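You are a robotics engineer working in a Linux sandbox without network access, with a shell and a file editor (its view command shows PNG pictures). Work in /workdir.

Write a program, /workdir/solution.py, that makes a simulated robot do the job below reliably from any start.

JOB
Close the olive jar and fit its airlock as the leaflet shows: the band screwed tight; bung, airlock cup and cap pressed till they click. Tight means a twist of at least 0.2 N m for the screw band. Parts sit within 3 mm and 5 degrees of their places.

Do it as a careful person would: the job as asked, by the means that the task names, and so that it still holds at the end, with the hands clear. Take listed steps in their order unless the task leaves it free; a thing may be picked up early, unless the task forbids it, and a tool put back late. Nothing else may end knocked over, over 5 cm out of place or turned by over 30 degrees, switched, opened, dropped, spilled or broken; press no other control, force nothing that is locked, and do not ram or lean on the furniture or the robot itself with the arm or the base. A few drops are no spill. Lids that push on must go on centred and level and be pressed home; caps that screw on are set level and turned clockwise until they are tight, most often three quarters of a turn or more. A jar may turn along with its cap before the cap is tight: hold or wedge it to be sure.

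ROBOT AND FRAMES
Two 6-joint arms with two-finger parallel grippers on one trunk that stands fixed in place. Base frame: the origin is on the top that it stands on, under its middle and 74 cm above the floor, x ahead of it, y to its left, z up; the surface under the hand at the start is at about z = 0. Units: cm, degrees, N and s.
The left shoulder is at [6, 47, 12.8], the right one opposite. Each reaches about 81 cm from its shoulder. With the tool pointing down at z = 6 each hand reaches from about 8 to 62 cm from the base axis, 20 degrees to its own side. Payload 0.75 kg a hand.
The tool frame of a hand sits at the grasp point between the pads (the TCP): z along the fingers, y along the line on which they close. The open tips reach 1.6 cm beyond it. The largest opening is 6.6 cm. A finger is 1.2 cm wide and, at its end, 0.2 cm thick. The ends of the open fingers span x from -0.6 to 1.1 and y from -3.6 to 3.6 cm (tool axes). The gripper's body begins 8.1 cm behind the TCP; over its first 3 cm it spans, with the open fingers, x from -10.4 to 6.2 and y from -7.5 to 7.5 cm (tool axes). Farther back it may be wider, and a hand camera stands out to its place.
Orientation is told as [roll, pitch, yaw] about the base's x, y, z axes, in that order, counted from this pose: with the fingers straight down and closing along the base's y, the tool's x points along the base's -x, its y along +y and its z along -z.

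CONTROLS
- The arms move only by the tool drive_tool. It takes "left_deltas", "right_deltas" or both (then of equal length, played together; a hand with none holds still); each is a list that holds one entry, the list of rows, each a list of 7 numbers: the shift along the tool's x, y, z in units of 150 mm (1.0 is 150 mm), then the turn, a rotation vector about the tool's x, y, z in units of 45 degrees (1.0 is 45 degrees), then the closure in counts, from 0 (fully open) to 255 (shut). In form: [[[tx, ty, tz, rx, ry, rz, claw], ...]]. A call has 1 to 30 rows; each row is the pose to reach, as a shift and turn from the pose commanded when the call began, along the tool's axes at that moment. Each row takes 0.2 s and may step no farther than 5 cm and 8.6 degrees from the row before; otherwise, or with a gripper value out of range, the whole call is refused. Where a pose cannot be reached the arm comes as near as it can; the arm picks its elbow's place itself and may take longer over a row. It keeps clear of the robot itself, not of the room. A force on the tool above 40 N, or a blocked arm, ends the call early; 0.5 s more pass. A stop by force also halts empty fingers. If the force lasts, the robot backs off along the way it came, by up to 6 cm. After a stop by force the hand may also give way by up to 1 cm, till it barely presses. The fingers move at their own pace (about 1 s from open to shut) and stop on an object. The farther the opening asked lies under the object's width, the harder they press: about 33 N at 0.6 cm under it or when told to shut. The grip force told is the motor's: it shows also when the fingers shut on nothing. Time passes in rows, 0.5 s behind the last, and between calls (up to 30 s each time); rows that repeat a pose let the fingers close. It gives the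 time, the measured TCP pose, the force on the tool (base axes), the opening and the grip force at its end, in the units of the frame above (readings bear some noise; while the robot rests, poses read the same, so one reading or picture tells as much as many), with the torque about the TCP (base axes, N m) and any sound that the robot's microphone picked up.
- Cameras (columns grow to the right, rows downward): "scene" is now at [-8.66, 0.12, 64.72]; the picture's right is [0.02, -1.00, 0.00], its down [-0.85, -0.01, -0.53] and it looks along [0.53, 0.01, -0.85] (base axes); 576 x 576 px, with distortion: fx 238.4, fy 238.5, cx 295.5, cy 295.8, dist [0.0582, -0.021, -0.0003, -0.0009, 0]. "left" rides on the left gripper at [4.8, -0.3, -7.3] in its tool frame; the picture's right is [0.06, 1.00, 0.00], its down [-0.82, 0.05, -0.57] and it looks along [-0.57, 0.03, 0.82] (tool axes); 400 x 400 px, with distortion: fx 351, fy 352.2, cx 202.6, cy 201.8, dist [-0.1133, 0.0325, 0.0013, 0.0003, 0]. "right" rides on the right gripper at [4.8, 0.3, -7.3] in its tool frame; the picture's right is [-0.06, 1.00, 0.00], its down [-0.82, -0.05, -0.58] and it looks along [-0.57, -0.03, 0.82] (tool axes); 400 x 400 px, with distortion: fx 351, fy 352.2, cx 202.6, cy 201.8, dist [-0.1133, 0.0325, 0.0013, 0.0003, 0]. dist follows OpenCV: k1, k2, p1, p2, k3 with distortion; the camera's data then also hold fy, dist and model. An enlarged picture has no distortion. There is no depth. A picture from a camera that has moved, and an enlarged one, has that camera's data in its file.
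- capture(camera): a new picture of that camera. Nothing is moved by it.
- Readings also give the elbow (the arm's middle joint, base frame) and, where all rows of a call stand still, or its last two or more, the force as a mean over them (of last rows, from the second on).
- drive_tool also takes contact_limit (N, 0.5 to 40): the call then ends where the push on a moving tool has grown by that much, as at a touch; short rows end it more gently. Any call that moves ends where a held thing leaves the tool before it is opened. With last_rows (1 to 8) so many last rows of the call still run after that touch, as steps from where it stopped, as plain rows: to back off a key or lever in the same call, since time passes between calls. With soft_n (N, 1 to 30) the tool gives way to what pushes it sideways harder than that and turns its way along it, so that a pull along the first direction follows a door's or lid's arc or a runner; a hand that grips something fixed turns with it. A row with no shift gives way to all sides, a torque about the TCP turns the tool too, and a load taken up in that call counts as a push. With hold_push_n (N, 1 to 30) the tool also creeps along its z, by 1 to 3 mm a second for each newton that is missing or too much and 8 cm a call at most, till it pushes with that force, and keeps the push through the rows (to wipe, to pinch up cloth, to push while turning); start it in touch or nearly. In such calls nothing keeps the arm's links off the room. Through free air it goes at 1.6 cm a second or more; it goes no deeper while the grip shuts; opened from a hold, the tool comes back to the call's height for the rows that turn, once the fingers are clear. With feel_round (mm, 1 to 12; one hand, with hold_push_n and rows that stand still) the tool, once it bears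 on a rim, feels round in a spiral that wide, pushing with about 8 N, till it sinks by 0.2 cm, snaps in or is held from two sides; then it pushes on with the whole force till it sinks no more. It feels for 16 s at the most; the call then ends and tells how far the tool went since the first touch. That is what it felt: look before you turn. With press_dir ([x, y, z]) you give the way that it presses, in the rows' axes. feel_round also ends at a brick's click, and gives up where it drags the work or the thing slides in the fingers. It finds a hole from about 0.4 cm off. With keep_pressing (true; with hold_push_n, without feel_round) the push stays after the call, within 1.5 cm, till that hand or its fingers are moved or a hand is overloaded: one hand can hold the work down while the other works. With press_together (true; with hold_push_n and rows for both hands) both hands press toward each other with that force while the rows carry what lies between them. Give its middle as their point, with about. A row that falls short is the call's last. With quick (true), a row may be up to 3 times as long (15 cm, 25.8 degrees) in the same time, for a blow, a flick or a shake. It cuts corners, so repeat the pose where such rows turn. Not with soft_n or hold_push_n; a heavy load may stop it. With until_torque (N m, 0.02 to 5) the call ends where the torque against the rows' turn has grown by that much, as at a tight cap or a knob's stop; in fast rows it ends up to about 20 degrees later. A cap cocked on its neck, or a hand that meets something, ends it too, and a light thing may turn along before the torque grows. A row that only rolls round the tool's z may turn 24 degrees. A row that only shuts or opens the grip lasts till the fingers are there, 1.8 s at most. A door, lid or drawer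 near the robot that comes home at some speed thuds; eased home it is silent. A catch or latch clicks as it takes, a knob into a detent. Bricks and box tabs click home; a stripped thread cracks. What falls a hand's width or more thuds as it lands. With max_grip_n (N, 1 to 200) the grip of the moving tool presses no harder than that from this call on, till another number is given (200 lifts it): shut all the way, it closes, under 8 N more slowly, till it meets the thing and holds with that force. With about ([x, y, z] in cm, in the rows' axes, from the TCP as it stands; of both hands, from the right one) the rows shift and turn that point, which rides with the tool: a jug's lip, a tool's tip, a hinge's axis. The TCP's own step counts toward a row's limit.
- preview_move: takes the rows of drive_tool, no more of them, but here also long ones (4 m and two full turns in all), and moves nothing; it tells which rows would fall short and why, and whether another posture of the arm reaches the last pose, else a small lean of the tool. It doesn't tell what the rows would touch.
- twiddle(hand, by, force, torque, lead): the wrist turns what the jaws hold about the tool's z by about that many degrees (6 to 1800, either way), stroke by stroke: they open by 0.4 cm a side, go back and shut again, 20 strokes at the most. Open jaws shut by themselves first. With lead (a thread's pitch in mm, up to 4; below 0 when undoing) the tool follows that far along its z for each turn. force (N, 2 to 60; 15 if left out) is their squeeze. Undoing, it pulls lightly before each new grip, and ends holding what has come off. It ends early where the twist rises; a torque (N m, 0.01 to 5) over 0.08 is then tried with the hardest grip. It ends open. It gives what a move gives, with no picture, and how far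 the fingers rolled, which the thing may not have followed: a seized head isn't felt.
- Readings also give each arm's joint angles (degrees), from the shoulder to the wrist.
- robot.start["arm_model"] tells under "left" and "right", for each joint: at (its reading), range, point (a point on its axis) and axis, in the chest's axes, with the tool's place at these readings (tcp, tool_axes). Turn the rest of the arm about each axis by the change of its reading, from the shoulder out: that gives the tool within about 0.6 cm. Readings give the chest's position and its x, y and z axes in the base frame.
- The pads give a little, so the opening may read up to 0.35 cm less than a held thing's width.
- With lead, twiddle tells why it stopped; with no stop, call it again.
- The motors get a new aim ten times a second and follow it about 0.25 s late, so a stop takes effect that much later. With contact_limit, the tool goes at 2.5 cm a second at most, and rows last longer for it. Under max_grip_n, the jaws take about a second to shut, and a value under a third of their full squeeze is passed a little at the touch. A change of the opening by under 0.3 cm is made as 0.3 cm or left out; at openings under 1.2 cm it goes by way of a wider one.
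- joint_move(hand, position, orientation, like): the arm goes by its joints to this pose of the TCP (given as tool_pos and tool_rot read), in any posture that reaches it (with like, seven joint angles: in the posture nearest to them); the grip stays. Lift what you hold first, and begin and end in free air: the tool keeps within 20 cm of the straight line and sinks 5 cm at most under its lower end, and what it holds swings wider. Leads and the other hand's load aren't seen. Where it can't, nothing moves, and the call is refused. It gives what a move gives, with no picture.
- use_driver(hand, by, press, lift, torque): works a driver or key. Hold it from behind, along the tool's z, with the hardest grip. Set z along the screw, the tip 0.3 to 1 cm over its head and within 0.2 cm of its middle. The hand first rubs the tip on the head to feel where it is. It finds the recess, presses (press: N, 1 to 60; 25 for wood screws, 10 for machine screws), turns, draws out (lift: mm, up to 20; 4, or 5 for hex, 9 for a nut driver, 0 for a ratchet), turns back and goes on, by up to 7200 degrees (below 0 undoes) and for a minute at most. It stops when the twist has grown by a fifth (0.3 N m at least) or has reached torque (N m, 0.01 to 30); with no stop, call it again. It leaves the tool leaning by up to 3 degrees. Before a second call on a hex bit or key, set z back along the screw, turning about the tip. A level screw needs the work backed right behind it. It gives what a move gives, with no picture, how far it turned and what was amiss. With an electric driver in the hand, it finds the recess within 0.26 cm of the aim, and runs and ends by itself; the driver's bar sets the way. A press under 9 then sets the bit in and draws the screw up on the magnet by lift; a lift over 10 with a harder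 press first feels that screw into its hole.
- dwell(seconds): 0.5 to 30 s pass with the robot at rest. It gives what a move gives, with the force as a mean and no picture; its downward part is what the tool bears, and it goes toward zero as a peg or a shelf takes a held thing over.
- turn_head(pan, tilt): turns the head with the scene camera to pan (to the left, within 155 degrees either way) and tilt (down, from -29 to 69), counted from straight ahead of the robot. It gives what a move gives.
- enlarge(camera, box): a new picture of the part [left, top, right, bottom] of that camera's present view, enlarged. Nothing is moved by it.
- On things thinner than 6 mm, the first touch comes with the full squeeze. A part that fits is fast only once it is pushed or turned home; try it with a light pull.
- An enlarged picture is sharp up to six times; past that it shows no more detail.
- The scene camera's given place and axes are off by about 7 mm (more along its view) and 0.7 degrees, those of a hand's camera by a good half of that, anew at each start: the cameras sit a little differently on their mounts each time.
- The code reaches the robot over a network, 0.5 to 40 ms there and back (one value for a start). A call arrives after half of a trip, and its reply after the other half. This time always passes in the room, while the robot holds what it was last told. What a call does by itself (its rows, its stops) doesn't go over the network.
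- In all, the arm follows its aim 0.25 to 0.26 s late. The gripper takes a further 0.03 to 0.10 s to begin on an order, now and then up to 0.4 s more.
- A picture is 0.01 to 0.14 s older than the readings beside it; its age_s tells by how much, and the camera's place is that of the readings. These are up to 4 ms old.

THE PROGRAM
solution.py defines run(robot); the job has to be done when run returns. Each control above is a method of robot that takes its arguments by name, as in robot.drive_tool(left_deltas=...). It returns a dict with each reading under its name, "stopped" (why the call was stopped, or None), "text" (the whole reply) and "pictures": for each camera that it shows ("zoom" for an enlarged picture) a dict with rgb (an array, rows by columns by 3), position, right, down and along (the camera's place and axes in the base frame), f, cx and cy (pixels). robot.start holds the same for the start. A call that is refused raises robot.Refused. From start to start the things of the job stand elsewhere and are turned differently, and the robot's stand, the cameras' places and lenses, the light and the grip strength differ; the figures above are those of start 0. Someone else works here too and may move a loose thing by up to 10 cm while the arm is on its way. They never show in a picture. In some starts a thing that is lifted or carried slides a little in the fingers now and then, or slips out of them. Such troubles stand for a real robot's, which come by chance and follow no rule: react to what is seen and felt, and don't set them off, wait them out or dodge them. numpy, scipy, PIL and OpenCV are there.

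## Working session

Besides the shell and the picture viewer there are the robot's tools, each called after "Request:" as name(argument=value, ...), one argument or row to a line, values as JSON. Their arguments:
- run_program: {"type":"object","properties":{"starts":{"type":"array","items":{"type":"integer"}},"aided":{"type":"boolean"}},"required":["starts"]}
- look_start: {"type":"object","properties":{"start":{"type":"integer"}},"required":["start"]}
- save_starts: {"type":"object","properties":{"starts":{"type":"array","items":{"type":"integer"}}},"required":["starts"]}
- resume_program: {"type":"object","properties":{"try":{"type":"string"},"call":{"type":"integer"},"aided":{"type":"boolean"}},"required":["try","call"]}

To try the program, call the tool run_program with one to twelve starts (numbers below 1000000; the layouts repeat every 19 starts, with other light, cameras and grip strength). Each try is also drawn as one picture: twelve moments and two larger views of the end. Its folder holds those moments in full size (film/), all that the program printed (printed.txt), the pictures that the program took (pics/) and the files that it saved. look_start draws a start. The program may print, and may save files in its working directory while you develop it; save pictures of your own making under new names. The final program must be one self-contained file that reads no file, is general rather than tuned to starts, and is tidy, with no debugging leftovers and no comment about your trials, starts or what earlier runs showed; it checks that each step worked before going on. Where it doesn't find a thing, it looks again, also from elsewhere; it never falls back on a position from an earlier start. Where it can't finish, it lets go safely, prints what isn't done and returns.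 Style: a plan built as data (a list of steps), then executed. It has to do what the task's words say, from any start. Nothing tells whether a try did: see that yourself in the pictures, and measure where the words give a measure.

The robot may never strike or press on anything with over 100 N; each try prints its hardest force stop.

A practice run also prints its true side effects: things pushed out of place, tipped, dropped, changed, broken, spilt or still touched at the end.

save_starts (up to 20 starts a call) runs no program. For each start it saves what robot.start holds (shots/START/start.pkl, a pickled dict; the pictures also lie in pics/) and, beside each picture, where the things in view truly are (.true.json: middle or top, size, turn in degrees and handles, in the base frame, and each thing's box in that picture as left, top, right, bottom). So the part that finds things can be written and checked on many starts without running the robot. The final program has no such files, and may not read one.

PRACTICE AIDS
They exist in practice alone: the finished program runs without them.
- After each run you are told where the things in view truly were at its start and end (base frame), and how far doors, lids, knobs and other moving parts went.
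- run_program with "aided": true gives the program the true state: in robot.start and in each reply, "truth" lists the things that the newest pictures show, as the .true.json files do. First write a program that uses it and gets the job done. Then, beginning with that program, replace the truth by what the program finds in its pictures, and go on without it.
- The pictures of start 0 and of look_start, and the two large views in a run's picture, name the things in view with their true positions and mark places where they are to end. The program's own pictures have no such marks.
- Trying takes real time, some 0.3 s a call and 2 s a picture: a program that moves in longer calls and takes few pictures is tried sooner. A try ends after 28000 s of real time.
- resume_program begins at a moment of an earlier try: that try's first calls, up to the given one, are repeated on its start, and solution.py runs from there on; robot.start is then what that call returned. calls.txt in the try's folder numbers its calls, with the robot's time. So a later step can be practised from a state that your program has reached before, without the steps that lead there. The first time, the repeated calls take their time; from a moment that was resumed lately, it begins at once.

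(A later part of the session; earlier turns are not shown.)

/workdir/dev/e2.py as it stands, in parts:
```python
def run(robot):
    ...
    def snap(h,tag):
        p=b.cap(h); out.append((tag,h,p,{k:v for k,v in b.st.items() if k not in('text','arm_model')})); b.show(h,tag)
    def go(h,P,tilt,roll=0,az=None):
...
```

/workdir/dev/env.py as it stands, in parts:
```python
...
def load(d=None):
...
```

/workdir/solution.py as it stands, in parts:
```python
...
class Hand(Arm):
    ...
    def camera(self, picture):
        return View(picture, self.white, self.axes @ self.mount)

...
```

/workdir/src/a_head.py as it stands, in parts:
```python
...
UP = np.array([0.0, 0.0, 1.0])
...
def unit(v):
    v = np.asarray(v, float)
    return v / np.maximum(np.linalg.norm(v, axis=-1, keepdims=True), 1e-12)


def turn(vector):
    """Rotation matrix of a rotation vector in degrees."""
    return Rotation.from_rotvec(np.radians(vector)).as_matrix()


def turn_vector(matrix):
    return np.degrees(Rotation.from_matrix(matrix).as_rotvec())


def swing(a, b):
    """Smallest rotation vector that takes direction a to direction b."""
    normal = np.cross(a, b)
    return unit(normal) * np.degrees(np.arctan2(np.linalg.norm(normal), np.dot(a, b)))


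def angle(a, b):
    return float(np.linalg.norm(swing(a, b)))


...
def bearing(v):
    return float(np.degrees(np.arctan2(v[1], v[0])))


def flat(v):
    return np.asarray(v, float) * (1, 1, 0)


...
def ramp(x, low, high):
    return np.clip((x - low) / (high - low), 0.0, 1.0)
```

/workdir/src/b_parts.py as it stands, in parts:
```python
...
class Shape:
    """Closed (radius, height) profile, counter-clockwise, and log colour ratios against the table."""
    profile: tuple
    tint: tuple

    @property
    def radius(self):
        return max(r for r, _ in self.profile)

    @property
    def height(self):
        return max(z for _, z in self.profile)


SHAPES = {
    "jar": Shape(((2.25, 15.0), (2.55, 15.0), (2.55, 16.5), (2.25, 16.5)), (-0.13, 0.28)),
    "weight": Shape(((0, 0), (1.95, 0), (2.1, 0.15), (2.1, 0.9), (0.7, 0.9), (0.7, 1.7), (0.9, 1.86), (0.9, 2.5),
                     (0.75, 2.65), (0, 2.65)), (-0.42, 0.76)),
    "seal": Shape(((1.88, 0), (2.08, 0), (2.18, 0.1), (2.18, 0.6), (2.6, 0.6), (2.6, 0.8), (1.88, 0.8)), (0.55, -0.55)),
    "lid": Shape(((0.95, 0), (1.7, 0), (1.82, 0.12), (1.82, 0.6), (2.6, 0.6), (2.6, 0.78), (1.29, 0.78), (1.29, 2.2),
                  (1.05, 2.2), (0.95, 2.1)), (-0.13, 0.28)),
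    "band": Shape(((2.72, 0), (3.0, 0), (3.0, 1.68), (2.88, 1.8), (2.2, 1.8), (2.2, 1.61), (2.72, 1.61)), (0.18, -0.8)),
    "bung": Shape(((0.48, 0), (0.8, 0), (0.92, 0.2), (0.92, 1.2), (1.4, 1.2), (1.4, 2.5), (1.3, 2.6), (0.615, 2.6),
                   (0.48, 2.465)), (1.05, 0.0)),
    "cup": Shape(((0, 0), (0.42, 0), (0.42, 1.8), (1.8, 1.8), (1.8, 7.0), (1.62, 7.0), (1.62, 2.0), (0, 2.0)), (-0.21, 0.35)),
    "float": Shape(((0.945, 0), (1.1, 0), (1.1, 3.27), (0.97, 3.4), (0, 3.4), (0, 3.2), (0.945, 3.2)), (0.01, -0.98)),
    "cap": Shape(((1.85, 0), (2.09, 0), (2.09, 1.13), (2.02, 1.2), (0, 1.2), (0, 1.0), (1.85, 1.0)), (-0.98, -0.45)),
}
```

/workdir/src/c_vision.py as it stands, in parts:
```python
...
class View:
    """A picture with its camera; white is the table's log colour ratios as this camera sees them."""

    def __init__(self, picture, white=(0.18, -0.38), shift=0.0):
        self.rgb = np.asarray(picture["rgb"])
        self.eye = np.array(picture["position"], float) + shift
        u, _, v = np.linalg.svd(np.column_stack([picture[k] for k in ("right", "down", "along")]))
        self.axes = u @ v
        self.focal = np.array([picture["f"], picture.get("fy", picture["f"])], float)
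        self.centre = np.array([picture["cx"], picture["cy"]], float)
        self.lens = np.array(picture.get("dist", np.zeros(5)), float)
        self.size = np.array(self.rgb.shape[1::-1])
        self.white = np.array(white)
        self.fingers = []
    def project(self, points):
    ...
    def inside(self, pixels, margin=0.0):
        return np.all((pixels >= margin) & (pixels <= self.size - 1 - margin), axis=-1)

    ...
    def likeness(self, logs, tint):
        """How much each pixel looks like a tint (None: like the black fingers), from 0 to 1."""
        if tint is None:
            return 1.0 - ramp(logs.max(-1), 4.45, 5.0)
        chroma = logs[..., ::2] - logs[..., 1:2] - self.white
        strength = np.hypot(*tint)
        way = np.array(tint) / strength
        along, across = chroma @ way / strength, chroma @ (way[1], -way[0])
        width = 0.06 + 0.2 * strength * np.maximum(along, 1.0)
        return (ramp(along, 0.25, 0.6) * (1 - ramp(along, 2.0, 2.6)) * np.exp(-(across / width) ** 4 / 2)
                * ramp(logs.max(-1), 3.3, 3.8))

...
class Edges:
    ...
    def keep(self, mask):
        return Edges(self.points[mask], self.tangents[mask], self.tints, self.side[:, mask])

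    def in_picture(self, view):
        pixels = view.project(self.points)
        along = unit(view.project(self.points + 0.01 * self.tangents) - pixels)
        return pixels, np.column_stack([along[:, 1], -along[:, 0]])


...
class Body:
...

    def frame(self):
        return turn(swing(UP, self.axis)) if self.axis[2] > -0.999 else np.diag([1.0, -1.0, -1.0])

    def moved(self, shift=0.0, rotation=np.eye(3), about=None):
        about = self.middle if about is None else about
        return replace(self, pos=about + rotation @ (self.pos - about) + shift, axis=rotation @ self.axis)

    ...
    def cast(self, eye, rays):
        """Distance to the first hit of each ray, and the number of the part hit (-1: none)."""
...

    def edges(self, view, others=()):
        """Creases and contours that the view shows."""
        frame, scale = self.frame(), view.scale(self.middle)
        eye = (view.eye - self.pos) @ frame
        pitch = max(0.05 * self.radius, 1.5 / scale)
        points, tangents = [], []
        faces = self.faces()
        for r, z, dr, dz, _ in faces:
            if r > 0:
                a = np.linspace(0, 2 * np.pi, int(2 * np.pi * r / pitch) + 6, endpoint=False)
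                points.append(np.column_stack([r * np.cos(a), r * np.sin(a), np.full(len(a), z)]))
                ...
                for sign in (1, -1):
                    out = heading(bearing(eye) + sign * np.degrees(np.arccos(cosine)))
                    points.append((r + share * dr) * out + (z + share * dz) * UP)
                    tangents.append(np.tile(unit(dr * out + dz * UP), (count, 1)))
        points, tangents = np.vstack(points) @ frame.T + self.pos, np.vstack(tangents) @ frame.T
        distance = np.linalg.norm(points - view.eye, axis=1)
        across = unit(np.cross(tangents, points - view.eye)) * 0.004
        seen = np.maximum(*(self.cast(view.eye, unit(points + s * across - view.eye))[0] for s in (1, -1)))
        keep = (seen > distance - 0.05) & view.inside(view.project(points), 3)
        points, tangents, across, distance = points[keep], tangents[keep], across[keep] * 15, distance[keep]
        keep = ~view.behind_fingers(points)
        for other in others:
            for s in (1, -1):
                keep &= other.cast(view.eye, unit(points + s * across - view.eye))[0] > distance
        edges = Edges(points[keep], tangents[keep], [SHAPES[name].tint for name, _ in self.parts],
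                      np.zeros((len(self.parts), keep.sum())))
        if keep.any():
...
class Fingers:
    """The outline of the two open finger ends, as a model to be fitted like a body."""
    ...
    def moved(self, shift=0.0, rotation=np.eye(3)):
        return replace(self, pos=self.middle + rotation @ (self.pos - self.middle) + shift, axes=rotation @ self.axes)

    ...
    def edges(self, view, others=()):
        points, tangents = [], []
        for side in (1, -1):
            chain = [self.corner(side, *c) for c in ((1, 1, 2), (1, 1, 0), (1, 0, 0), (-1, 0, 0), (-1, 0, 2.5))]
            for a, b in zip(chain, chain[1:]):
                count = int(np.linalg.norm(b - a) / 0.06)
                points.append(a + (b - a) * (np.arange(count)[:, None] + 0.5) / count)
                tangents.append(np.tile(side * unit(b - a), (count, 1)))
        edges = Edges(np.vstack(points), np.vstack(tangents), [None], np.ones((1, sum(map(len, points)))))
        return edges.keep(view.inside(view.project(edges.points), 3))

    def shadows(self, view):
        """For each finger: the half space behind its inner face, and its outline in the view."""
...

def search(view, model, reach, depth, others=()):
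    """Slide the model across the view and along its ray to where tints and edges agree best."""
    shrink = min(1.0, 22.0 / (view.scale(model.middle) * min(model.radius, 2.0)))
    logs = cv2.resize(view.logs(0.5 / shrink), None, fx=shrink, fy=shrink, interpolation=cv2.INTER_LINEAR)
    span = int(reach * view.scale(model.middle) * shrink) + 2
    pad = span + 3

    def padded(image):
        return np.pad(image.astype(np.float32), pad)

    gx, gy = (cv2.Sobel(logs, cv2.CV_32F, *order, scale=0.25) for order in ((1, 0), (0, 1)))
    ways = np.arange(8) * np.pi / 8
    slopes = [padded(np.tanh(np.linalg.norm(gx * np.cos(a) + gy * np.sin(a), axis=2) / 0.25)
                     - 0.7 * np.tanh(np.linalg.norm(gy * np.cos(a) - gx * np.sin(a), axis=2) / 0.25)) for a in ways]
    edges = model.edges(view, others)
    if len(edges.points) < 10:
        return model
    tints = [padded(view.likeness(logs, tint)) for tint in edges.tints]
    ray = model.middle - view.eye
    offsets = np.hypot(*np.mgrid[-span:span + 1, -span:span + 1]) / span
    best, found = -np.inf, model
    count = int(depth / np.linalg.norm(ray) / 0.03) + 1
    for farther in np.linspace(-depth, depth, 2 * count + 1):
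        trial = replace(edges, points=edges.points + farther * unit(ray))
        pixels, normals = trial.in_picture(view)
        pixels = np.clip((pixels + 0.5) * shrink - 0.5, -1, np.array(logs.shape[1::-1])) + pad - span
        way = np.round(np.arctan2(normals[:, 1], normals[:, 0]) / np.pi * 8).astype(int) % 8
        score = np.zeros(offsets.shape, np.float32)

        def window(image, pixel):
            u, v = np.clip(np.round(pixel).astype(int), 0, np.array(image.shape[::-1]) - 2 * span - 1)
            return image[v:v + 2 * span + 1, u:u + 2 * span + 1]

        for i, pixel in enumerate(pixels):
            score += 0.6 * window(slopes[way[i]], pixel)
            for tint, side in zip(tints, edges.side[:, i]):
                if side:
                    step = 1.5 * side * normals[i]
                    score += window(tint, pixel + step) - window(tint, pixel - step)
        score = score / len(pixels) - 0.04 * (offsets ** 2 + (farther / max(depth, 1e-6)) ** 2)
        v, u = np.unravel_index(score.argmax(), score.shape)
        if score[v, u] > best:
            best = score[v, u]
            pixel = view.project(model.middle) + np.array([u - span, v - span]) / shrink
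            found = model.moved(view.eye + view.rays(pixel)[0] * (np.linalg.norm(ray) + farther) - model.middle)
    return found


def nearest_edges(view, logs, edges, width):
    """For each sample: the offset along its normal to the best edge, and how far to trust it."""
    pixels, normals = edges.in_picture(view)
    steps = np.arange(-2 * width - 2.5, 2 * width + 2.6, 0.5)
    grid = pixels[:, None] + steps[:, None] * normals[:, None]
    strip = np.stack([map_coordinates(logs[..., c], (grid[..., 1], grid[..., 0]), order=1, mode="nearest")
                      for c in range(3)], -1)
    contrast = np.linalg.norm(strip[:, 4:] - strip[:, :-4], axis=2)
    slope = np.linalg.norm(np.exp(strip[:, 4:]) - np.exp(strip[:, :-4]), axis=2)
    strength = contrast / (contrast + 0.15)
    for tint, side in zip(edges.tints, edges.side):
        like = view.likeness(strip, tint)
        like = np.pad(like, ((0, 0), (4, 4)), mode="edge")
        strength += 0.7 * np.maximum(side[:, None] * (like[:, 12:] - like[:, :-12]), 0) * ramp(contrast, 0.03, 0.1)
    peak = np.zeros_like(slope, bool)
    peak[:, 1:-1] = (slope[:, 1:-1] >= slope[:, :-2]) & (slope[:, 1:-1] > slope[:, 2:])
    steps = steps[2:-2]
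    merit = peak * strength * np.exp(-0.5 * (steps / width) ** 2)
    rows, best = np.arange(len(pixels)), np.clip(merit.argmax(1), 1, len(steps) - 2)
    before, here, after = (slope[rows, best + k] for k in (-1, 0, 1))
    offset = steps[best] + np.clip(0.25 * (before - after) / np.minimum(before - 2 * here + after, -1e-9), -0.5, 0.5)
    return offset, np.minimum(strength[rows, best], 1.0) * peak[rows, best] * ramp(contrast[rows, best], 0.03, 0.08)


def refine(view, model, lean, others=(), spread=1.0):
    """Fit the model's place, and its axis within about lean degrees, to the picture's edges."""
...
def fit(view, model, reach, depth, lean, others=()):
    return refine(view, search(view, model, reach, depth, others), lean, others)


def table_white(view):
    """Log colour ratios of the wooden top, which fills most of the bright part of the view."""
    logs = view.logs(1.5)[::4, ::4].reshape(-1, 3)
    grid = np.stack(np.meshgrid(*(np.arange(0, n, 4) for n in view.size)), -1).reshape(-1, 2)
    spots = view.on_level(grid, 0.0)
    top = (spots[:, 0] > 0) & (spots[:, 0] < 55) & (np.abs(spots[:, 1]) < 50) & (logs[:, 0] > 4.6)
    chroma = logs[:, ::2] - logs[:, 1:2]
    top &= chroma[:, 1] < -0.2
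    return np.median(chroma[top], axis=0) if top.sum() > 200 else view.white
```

View /workdir/m1.png

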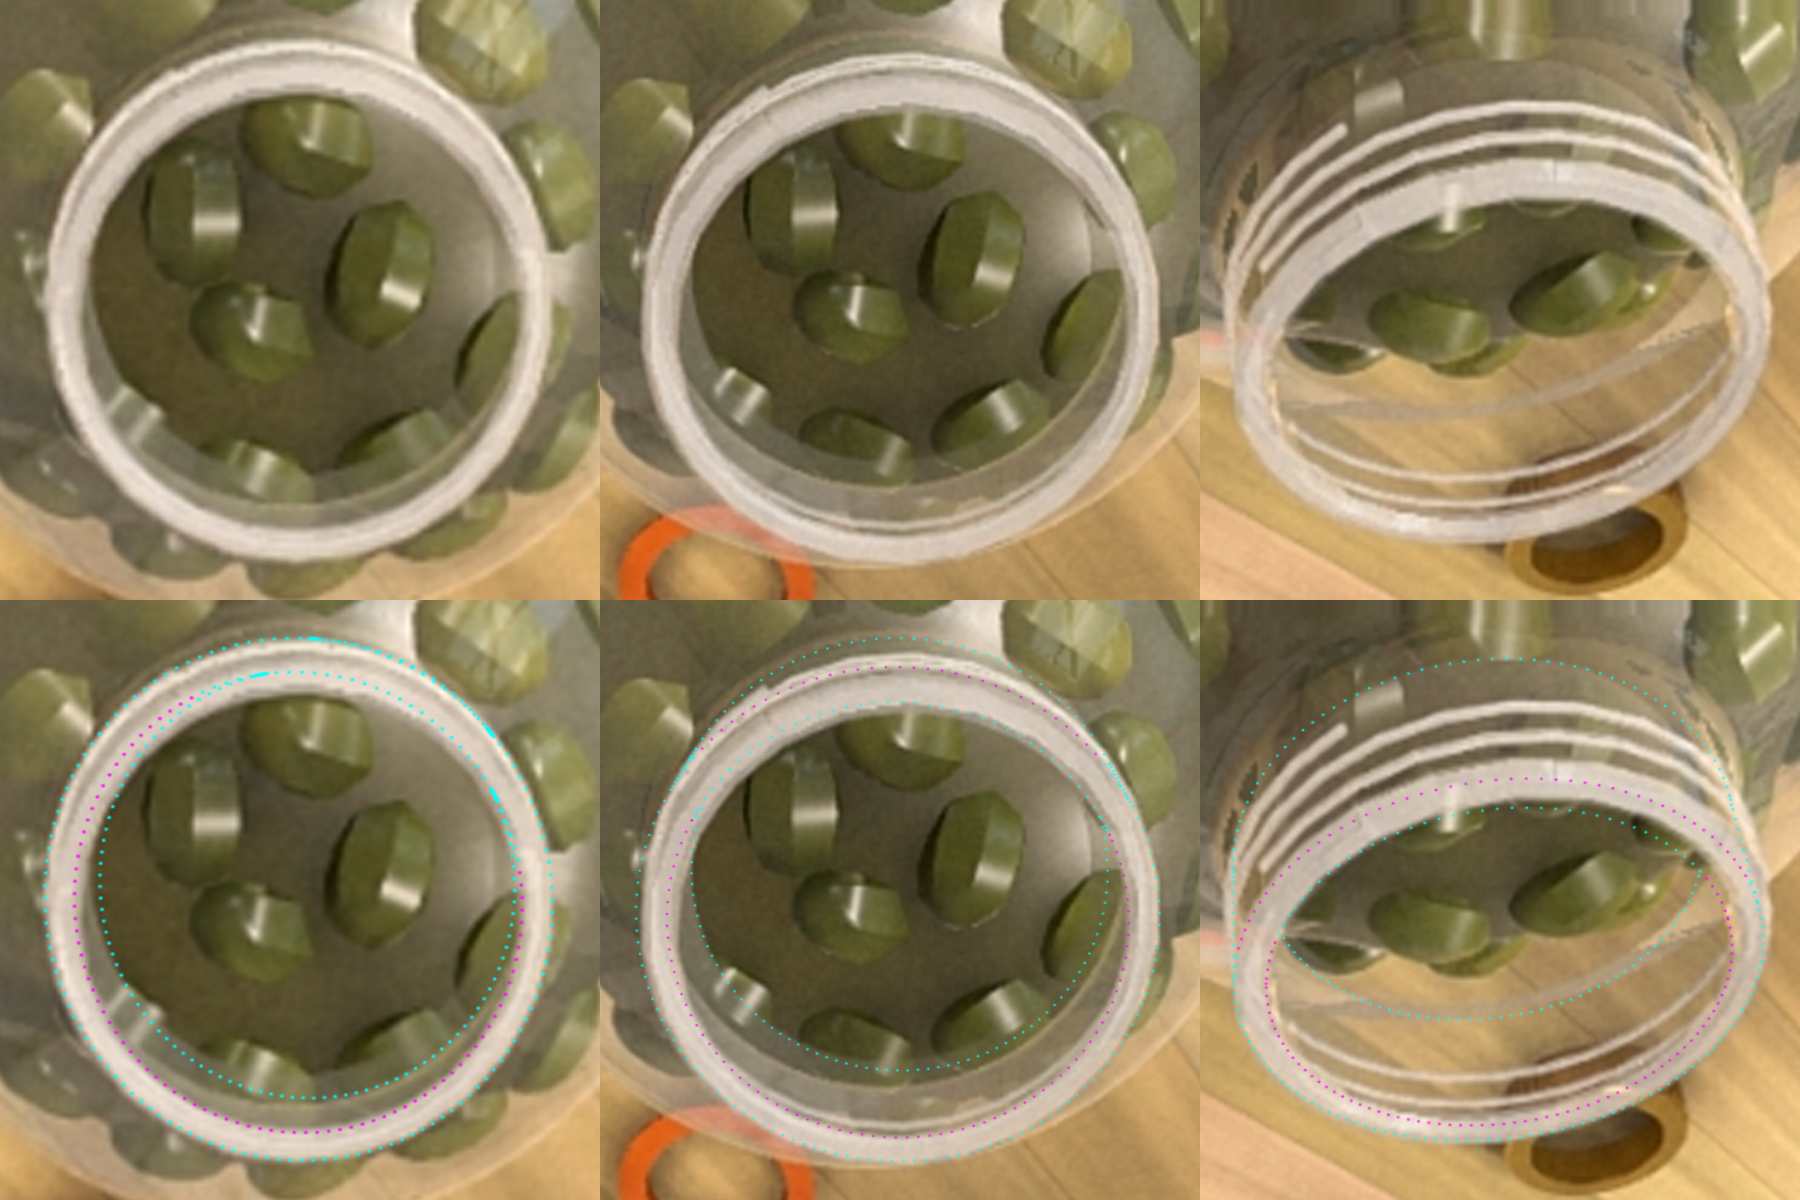

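```bash
cd /workdir; python3 - <<'EOF'
import re
p='src/b_parts.py'; s=open(p).read()
s=s.replace('''    """Closed (radius, height) profile, counter-clockwise, and log colour ratios against the table."""''','''    """A closed (radius, height) profile, counter-clockwise, and a tint.

    The tint is told in logs against the table: red over green, blue over green, least brightness.
    """''')
s=s.replace('((2.25, 15.0), (2.55, 15.0), (2.55, 16.5), (2.25, 16.5)), (-0.13, 0.28))','((2.22, 16.38), (2.6, 16.38), (2.6, 16.5), (2.22, 16.5)), (-0.13, 0.33, -0.35))')
for a in ['-0.42, 0.76','0.55, -0.55','-0.13, 0.28','0.18, -0.8','1.05, 0.0','-0.21, 0.35','0.01, -0.98','-0.98, -0.45']:
    s=s.replace('(%s)),'%a,'(%s, -1.6)),'%a)
open(p,'w').write(s)
p='src/c_vision.py'; s=open(p).read()
s=s.replace('''    """A picture with its camera; white is the table's log colour ratios as this camera sees them."""

    def __init__(self, picture, white=(0.18, -0.38), shift=0.0):
        self.rgb = np.asarray(picture["rgb"])
        self.eye = np.array(picture["position"], float) + shift''','''    """A picture with its camera; white is the table's log colour as this camera sees it."""

    def __init__(self, picture, white=(0.18, -0.38, 5.4)):
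        self.rgb = np.asarray(picture["rgb"])
        self.eye = np.array(picture["position"], float)''')
s=s.replace('''        chroma = logs[..., ::2] - logs[..., 1:2] - self.white
        strength = np.hypot(*tint)
        way = np.array(tint) / strength''','''        chroma = logs[..., ::2] - logs[..., 1:2] - self.white[:2]
        strength, way = np.hypot(*tint[:2]), unit(tint[:2])''')
s=s.replace('* ramp(logs.max(-1), 3.3, 3.8))','* ramp(logs.max(-1) - self.white[2], tint[2] - 0.4, tint[2]))')
s=s.replace('''    def edges(self, view, others=()):
        """Creases and contours that the view shows."""''','''    def edges(self, view, others=(), margin=3):
        """Creases and contours that the view shows."""''')
s=s.replace("keep = (seen > distance - 0.05) & view.inside(view.project(points), 3)","keep = (seen > distance - 0.05) & view.inside(view.project(points), margin)")
s=s.replace('''    def edges(self, view, others=()):
        points, tangents = [], []
        for side''','''    def edges(self, view, others=(), margin=3):
        points, tangents = [], []
        for side''')
s=s.replace("return edges.keep(view.inside(view.project(edges.points), 3))","return edges.keep(view.inside(view.project(edges.points), margin))")
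old=s[s.index('def search('):s.index('def nearest_edges')]
new='''def search(view, model, reach, depth, others=()):
    """Slide the model across the view and along its ray to where tints and edges agree best."""
    scale = view.scale(model.middle)
    edges = model.edges(view, margin=-reach * scale)
    if len(edges.points) < 10:
        return model
    shrink = min(1.0, 22.0 / (scale * min(model.radius, 2.0)))
    logs = cv2.resize(view.logs(0.5 / shrink), None, fx=shrink, fy=shrink, interpolation=cv2.INTER_LINEAR)
    free = np.ones(logs.shape[:2], np.uint8)
    for other in others:
        rays = view.rays((np.argwhere(free < 2)[:, ::-1] + 0.5) / shrink - 0.5)
        free &= (other.cast(view.eye, rays)[1] < 0).reshape(free.shape)
    free = cv2.erode(free, np.ones((5, 5), np.uint8), borderValue=0)
    span = int(reach * scale * shrink) + 2
    pad = 2 * span + 2

    def window(image, pixel):
        u, v = np.clip(np.round(pixel).astype(int) + pad - span, 0, np.array(image.shape[::-1]) - 2 * span - 1)
        return image[v:v + 2 * span + 1, u:u + 2 * span + 1]

    gx, gy = (cv2.Sobel(logs, cv2.CV_32F, *order, scale=1.0) for order in ((1, 0), (0, 1)))
    slopes = [np.pad(free * (np.tanh(np.linalg.norm(gx * np.cos(a) + gy * np.sin(a), axis=2))
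                             - 0.7 * np.tanh(np.linalg.norm(gy * np.cos(a) - gx * np.sin(a), axis=2))), pad)
              for a in np.arange(8) * np.pi / 8]
    tints = [np.pad(view.likeness(logs, tint), pad) for tint in edges.tints]
    free = np.pad(free, pad)
    ray = model.middle - view.eye
    offsets = np.hypot(*np.mgrid[-span:span + 1, -span:span + 1]) / span
    best, found = -np.inf, model
    count = int(depth / np.linalg.norm(ray) / 0.03) + 1
    for farther in np.linspace(-depth, depth, 2 * count + 1):
        pixels, normals = replace(edges, points=edges.points + farther * unit(ray)).in_picture(view)
        pixels = (pixels + 0.5) * shrink - 0.5
        way = np.round(np.arctan2(normals[:, 1], normals[:, 0]) / np.pi * 8).astype(int) % 8
        score, seen = np.zeros((2, *offsets.shape))
        for i, pixel in enumerate(pixels):
            score += 0.6 * window(slopes[way[i]], pixel)
            seen += window(free, pixel)
            for tint, side in zip(tints, edges.side[:, i]):
                if side:
                    step = 1.5 * side * normals[i]
                    score += (window(tint, pixel + step) - window(tint, pixel - step)) * window(free, pixel)
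        score = score / (0.75 * seen + 0.25 * len(pixels)) - 0.04 * (offsets ** 2 + (farther / depth) ** 2)
        v, u = np.unravel_index(score.argmax(), score.shape)
        if score[v, u] > best:
            best = score[v, u]
            pixel = view.project(model.middle) + np.array([u - span, v - span]) / shrink
            found = model.moved(view.eye + view.rays(pixel)[0] * (np.linalg.norm(ray) + farther) - model.middle)
    return found


'''
s=s.replace(old,new)
s=s.replace('''    return refine(view, search(view, model, reach, depth, others), lean, others)''','''    return refine(view, search(view, model, reach, depth, others), lean, others, min(depth / 2, 1.0))''')
s=s.replace('''    """Log colour ratios of the wooden top,''','''    """Log colour of the wooden top,''')
s=s.replace('''    chroma = logs[:, ::2] - logs[:, 1:2]
    top &= chroma[:, 1] < -0.2
    return np.median(chroma[top], axis=0) if top.sum() > 200 else view.white''','''    colour = np.column_stack([logs[:, ::2] - logs[:, 1:2], logs[:, 0]])
    top &= colour[:, 1] < -0.2
    return np.median(colour[top], axis=0) if top.sum() > 200 else view.white''')
open(p,'w').write(s)
EOF
cat > src/d_arm.py <<'EOF'

# ---------------------------------------------------------------- the arms

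TOOL_DOWN = np.diag([-1.0, 1.0, -1.0])
UPPER_ARM, FOREARM, HAND_LENGTH, WRIST_REACH = np.array([6.0, 0.0, 30.0]), 30.0, 20.0, 60.3
JOINT_LOW = np.array([-170.0, -95.0, 30.0, -165.0, 8.0, -168.0])
JOINT_HIGH = np.array([170.0, 66.0, 160.0, 165.0, 121.0, 168.0])
JOINT_SLACK = np.array([1.1, 2.8, 1.7, 1.5, 1.5, 1.5])
JOINT_STIFFNESS = np.array([43.0, 265.0, 227.0, 10.0, 37.0, 10.0])
FULL_OPENING = 6.6


class Trouble(Exception):
    """Something did not go as it should."""


def tool_axes(azimuth, tilt):
    """Fingers down, leaning by tilt towards the azimuth; they close across it, the camera trails."""
    return turn((0, 0, azimuth)) @ turn((0, -tilt, 0)) @ TOOL_DOWN


def frame_round(pixels, size, least):
    """A square box inside the picture that holds the pixels."""
    low, high = np.clip(pixels.min(0), 0, size), np.clip(pixels.max(0), 0, size)
    side = int(np.clip((high - low).max(), least, size.min()))
    corner = np.clip((low + high - side) / 2, 0, size - side).astype(int)
    return [int(v) for v in (*corner, *(corner + side))]


class Arm:
    """Kinematics of one arm; lean is how the tool truly stands against its reading, in the arm's plane."""

    def __init__(self, side, shoulder):
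        self.side, self.shoulder = side, np.array(shoulder, float)
        self.sense = -1.0 if side == "left" else 1.0
        self.lean = np.zeros(3)

    def plane(self, pos):
        return turn((0, 0, bearing(pos - self.shoulder)))

    def lean_at(self, pos):
        return turn(self.plane(pos) @ self.lean)

    def chain(self, q):
        """Elbow, wrist, TCP, tool axes and the six joint axes."""
        waist = turn((0, 0, self.sense * q[0]))
        elbow = self.shoulder + waist @ turn((0, q[1], 0)) @ UPPER_ARM
        forearm = waist @ turn((0, q[1] + q[2], 0)) @ turn((0, 0, self.sense * q[3]))
        wrist = elbow + FOREARM * forearm[:, 2]
        axes = forearm @ turn((0, q[4], 0)) @ turn((0, 0, self.sense * q[5]))
        hinges = [self.sense * UP, waist[:, 1], waist[:, 1], self.sense * forearm[:, 2], forearm[:, 1],
                  self.sense * axes[:, 2]]
        tcp = wrist + HAND_LENGTH * axes[:, 2]
        return elbow, wrist, tcp, self.lean_at(tcp) @ axes, np.array(hinges)

    def forward(self, q):
        return self.chain(q)[2:4]

    def jacobian(self, q):
        """Shift (cm) and turn (degrees) of the TCP for a degree of each joint."""
        elbow, wrist, tcp, _, hinges = self.chain(q)
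        pivots = np.array([self.shoulder, self.shoulder, elbow, wrist, wrist, wrist])
        return np.column_stack([np.radians(np.cross(hinges, tcp - pivots)), hinges]).T

    def inverse(self, pos, axes, spare=0.0):
        """Joint angles with the elbow up, or None unless the pose is in reach with so many cm to spare."""
        axes = self.lean_at(pos).T @ axes
        reach = pos - HAND_LENGTH * axes[:, 2] - self.shoulder
        upper, distance = np.linalg.norm(UPPER_ARM), np.linalg.norm(reach)
        if not 5.0 < distance < WRIST_REACH - spare:
            return None
        crook = angle(UP, UPPER_ARM)
        bend = np.degrees(np.arccos((distance ** 2 - upper ** 2 - FOREARM ** 2) / (2 * upper * FOREARM)))
        lift = np.degrees(np.arccos((distance ** 2 + upper ** 2 - FOREARM ** 2) / (2 * upper * distance)))
        q = [self.sense * bearing(reach), angle(UP, reach) - lift - crook, bend + crook]
        rest = (turn((0, 0, bearing(reach))) @ turn((0, q[1] + q[2], 0))).T @ axes
        q += [self.sense * bearing(rest[:, 2]), angle(UP, rest[:, 2]), self.sense * bearing(rest[2] * (-1, 1, 0))]
        q = np.array(q)
        return q if np.all((q >= JOINT_LOW + 3 * spare) & (q <= JOINT_HIGH - 3 * spare)) else None

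    def reaching(self, pos, axes, spare=1.0):
        """The pose with the tool tilted outwards or inwards as little as the arm needs to get there."""
        for tilt in sorted(range(-30, 64, 3), key=abs):
            tilted = turn(-tilt * self.plane(pos)[:, 1]) @ axes
            if self.inverse(pos, tilted, spare) is not None:
                return pos, tilted
        return pos, axes


def line(start, goal, step):
    """Poses along the straight way between two poses."""
    shift, rotation = goal[0] - start[0], turn_vector(goal[1] @ start[1].T)
    count = int(max(np.linalg.norm(shift) / step, np.linalg.norm(rotation) / min(7.0, 5 * step))) + 1
    return [(start[0] + shift * k / count, turn(rotation * k / count) @ start[1]) for k in range(1, count + 1)]


class Hand(Arm):
    """One arm with its gripper and camera; load is what it holds, in the tool's frame."""

    def __init__(self, link, side):
        start = link.robot.start
        super().__init__(side, np.add(start["arm_model"][side]["point"][1], start["chest position"]))
        self.link, self.claw, self.load = link, 0.0, None
        self.strain = np.zeros(6)
        self.camera = View(start["pictures"][side])
        self.camera.eye = (self.camera.eye - self.pos) @ self.axes
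        self.camera.axes = self.axes.T @ self.camera.axes
        self.mount = np.zeros(3)

    def reading(self, name):
        return self.link.state[f"{self.side}_{name}"]

    @property
    def pos(self):
        return np.array(self.reading("tool_pos"), float)

    @property
    def read_axes(self):
        return Rotation.from_euler("xyz", self.reading("tool_rot"), degrees=True).as_matrix() @ TOOL_DOWN

    @property
    def axes(self):
        return self.lean_at(self.pos) @ self.read_axes

    @property
    def pose(self):
        return self.pos, self.axes

    @property
    def joints(self):
        return np.delete(np.array(self.reading("joint angles"), float), 2)

    @property
    def opening(self):
        return float(self.reading("grip_width"))

    @property
    def held(self):
        return self.load and self.load.moved(self.pos, self.axes, np.zeros(3))

    @held.setter
    def held(self, body):
        self.load = body and body.moved(-self.pos, self.axes.T, self.pos)

    # -- moving

    def play(self, poses, **options):
        """Run through poses, told against the present reading; gives the last reply."""
        poses = [(self.pos, self.read_axes)] + [(pos, self.lean_at(pos).T @ axes) for pos, axes in poses]
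        for first in range(0, len(poses) - 1, 30):
            pos, axes = poses[first]
            rows = [[*(axes.T @ (p - pos) / 15.0), *(turn_vector(axes.T @ a) / 45.0), self.claw]
                    for p, a in poses[first + 1:first + 31]]
            reply = self.link.call("drive_tool", **{self.side + "_deltas": [np.array(rows).tolist()]}, **options)
            if reply["stopped"]:
                self.strain[:] = 0.0
                if not {"contact_limit", "until_torque"} & set(options):
                    raise Trouble(f"the {self.side} arm {reply['stopped']}")
                break
        return reply

    def shift(self, shift, step=1.5, **options):
        return self.play(line(self.pose, (self.pos + shift, self.axes), step), **options)

    def stroke(self, pos, axes):
        """Come down on a pose with every joint sliding the same way each time, so that friction repeats."""
        q = self.inverse(pos, axes)
        jacobian = self.jacobian(self.joints if q is None else q)
        way = np.where(np.linalg.lstsq(jacobian, np.r_[-UP, 0, 0, 0], rcond=1e-3)[0] < -0.5, -1.0, 1.0)
        way[1] = 1.0
        way[3] = -1.0 if jacobian[:3, 0] @ jacobian[:3, 3] > 0 else 1.0
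        back = -jacobian @ (way * JOINT_SLACK)
        high = (pos + flat(back[:3]) + max(back[2], 2.0) * UP, turn(back[3:]) @ axes)
        self.play(line(self.pose, high, 2.5) + [high] + line(high, (pos, axes), 0.8))

    def bear_down(self, depth, force=0.0):
        """Go straight down, then wind up the soft joints just so that they push straight down with a force."""
        goal = (self.pos - depth * UP, self.axes)
        q = self.inverse(*goal)
        q = self.joints if q is None else q
        torque = np.degrees(self.jacobian(q)[2]) / 100.0 * -force
        aim = q + np.degrees(torque / JOINT_STIFFNESS)
        reply = self.play(line(self.pose, goal, 0.35) + line(goal, self.forward(aim), 0.5))
        self.strain += aim - self.joints
        return reply

    def ease(self):
        """Take back what the command has gone beyond the touch."""
        pos, axes = self.forward(self.joints - self.strain)
        self.strain[:] = 0.0
        self.play(line(self.pose, (pos + 0.3 * UP, axes), 0.8))

    def grip(self, opening, force=200.0):
        self.claw = float(np.clip(255.0 * (1 - opening / FULL_OPENING), 0, 255))
        self.play([self.pose] * 2, max_grip_n=force)

    # -- looking

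    def fingers(self):
        return Fingers(self.pos, self.axes, self.opening)

    def view(self, points=None):
        """A picture from the hand, enlarged round the given points."""
        box = None
        if points is not None:
            box = frame_round(self.camera.project((points - self.pos) @ self.axes - self.mount), self.camera.size, 100)
        view = View(self.link.picture(self.side, box), self.camera.white)
        lean = self.lean_at(self.pos)
        view.eye = self.pos + lean @ (view.eye - self.pos) + self.axes @ self.mount
        view.axes = lean @ view.axes
        view.fingers = self.fingers().shadows(view)
        return view

    def calibrate(self):
        """Learn the camera's colour cast from the table, and its true place from the open fingers."""
        view = self.view()
        self.camera.white = view.white = table_white(view)
        found = fit(view, self.fingers(), 1.8, 2.5, 0.5)
        if found.support > 0.6:
            self.mount -= (found.pos - self.pos) @ self.axes

    def level(self, body):
        """Learn the tool's lean from a body that is known to stand or lie level; gives the body set right."""
        true_axis = body.rest_axis()
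        correction = swing(body.axis, true_axis)
        self.lean += correction @ self.plane(self.pos)
        return body.moved(0.0, turn(correction), self.pos)


class Link:
    """The robot, with its latest readings."""

    def __init__(self, robot):
        self.robot, self.state = robot, dict(robot.start)
        self.hands = [Hand(self, side) for side in ("left", "right")]

    def call(self, name, **arguments):
        reply = getattr(self.robot, name)(**arguments)
        self.state.update(reply)
        return reply

    def picture(self, camera, box=None):
        if box is None:
            return self.call("capture", camera=camera)["pictures"][camera]
        return self.call("enlarge", camera=camera, box=box)["pictures"]["zoom"]

EOF
python3 - <<'EOF'
p='/workdir/src/c_vision.py'; s=open(p).read()
s=s.replace('''    def frame(self):
        return turn''','''    def rest_axis(self):
        """The nearest axis with which it can rest on a level top."""
        return UP * np.sign(self.axis[2]) if abs(self.axis[2]) > 0.7 else unit(flat(self.axis))

    def frame(self):
        return turn''')
open(p,'w').write(s)
import pickle
st=pickle.load(open('/workdir/shots/8/start.pkl','rb'))
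print(st['arm_model']['left']['range'], st['arm_model']['right']['range'], st.keys())
EOF
```

```text
[[-175.0, 175.0], [-104.0, 70.0], [0.0, 0.0], [2.0, 178.0], [-175.0, 175.0], [-105.0, 126.0], [-175.0, 175.0]] [[-175.0, 175.0], [-104.0, 70.0], [0.0, 0.0], [2.0, 178.0], [-175.0, 175.0], [-105.0, 126.0], [-175.0, 175.0]] dict_keys(['stopped', 'text', 't', 'left_tool_pos', 'left_tool_rot', 'left_contact_force', 'left_moment', 'left_grip_width', 'left_grasp_force', 'left_joint angles', 'left_elbow', 'right_tool_pos', 'right_tool_rot', 'right_contact_force', 'right_moment', 'right_grip_width', 'right_grasp_force', 'right_joint angles', 'right_elbow', 'chest position', 'chest axes', 'head pan, tilt', 'pictures', 'arm_model'])
```

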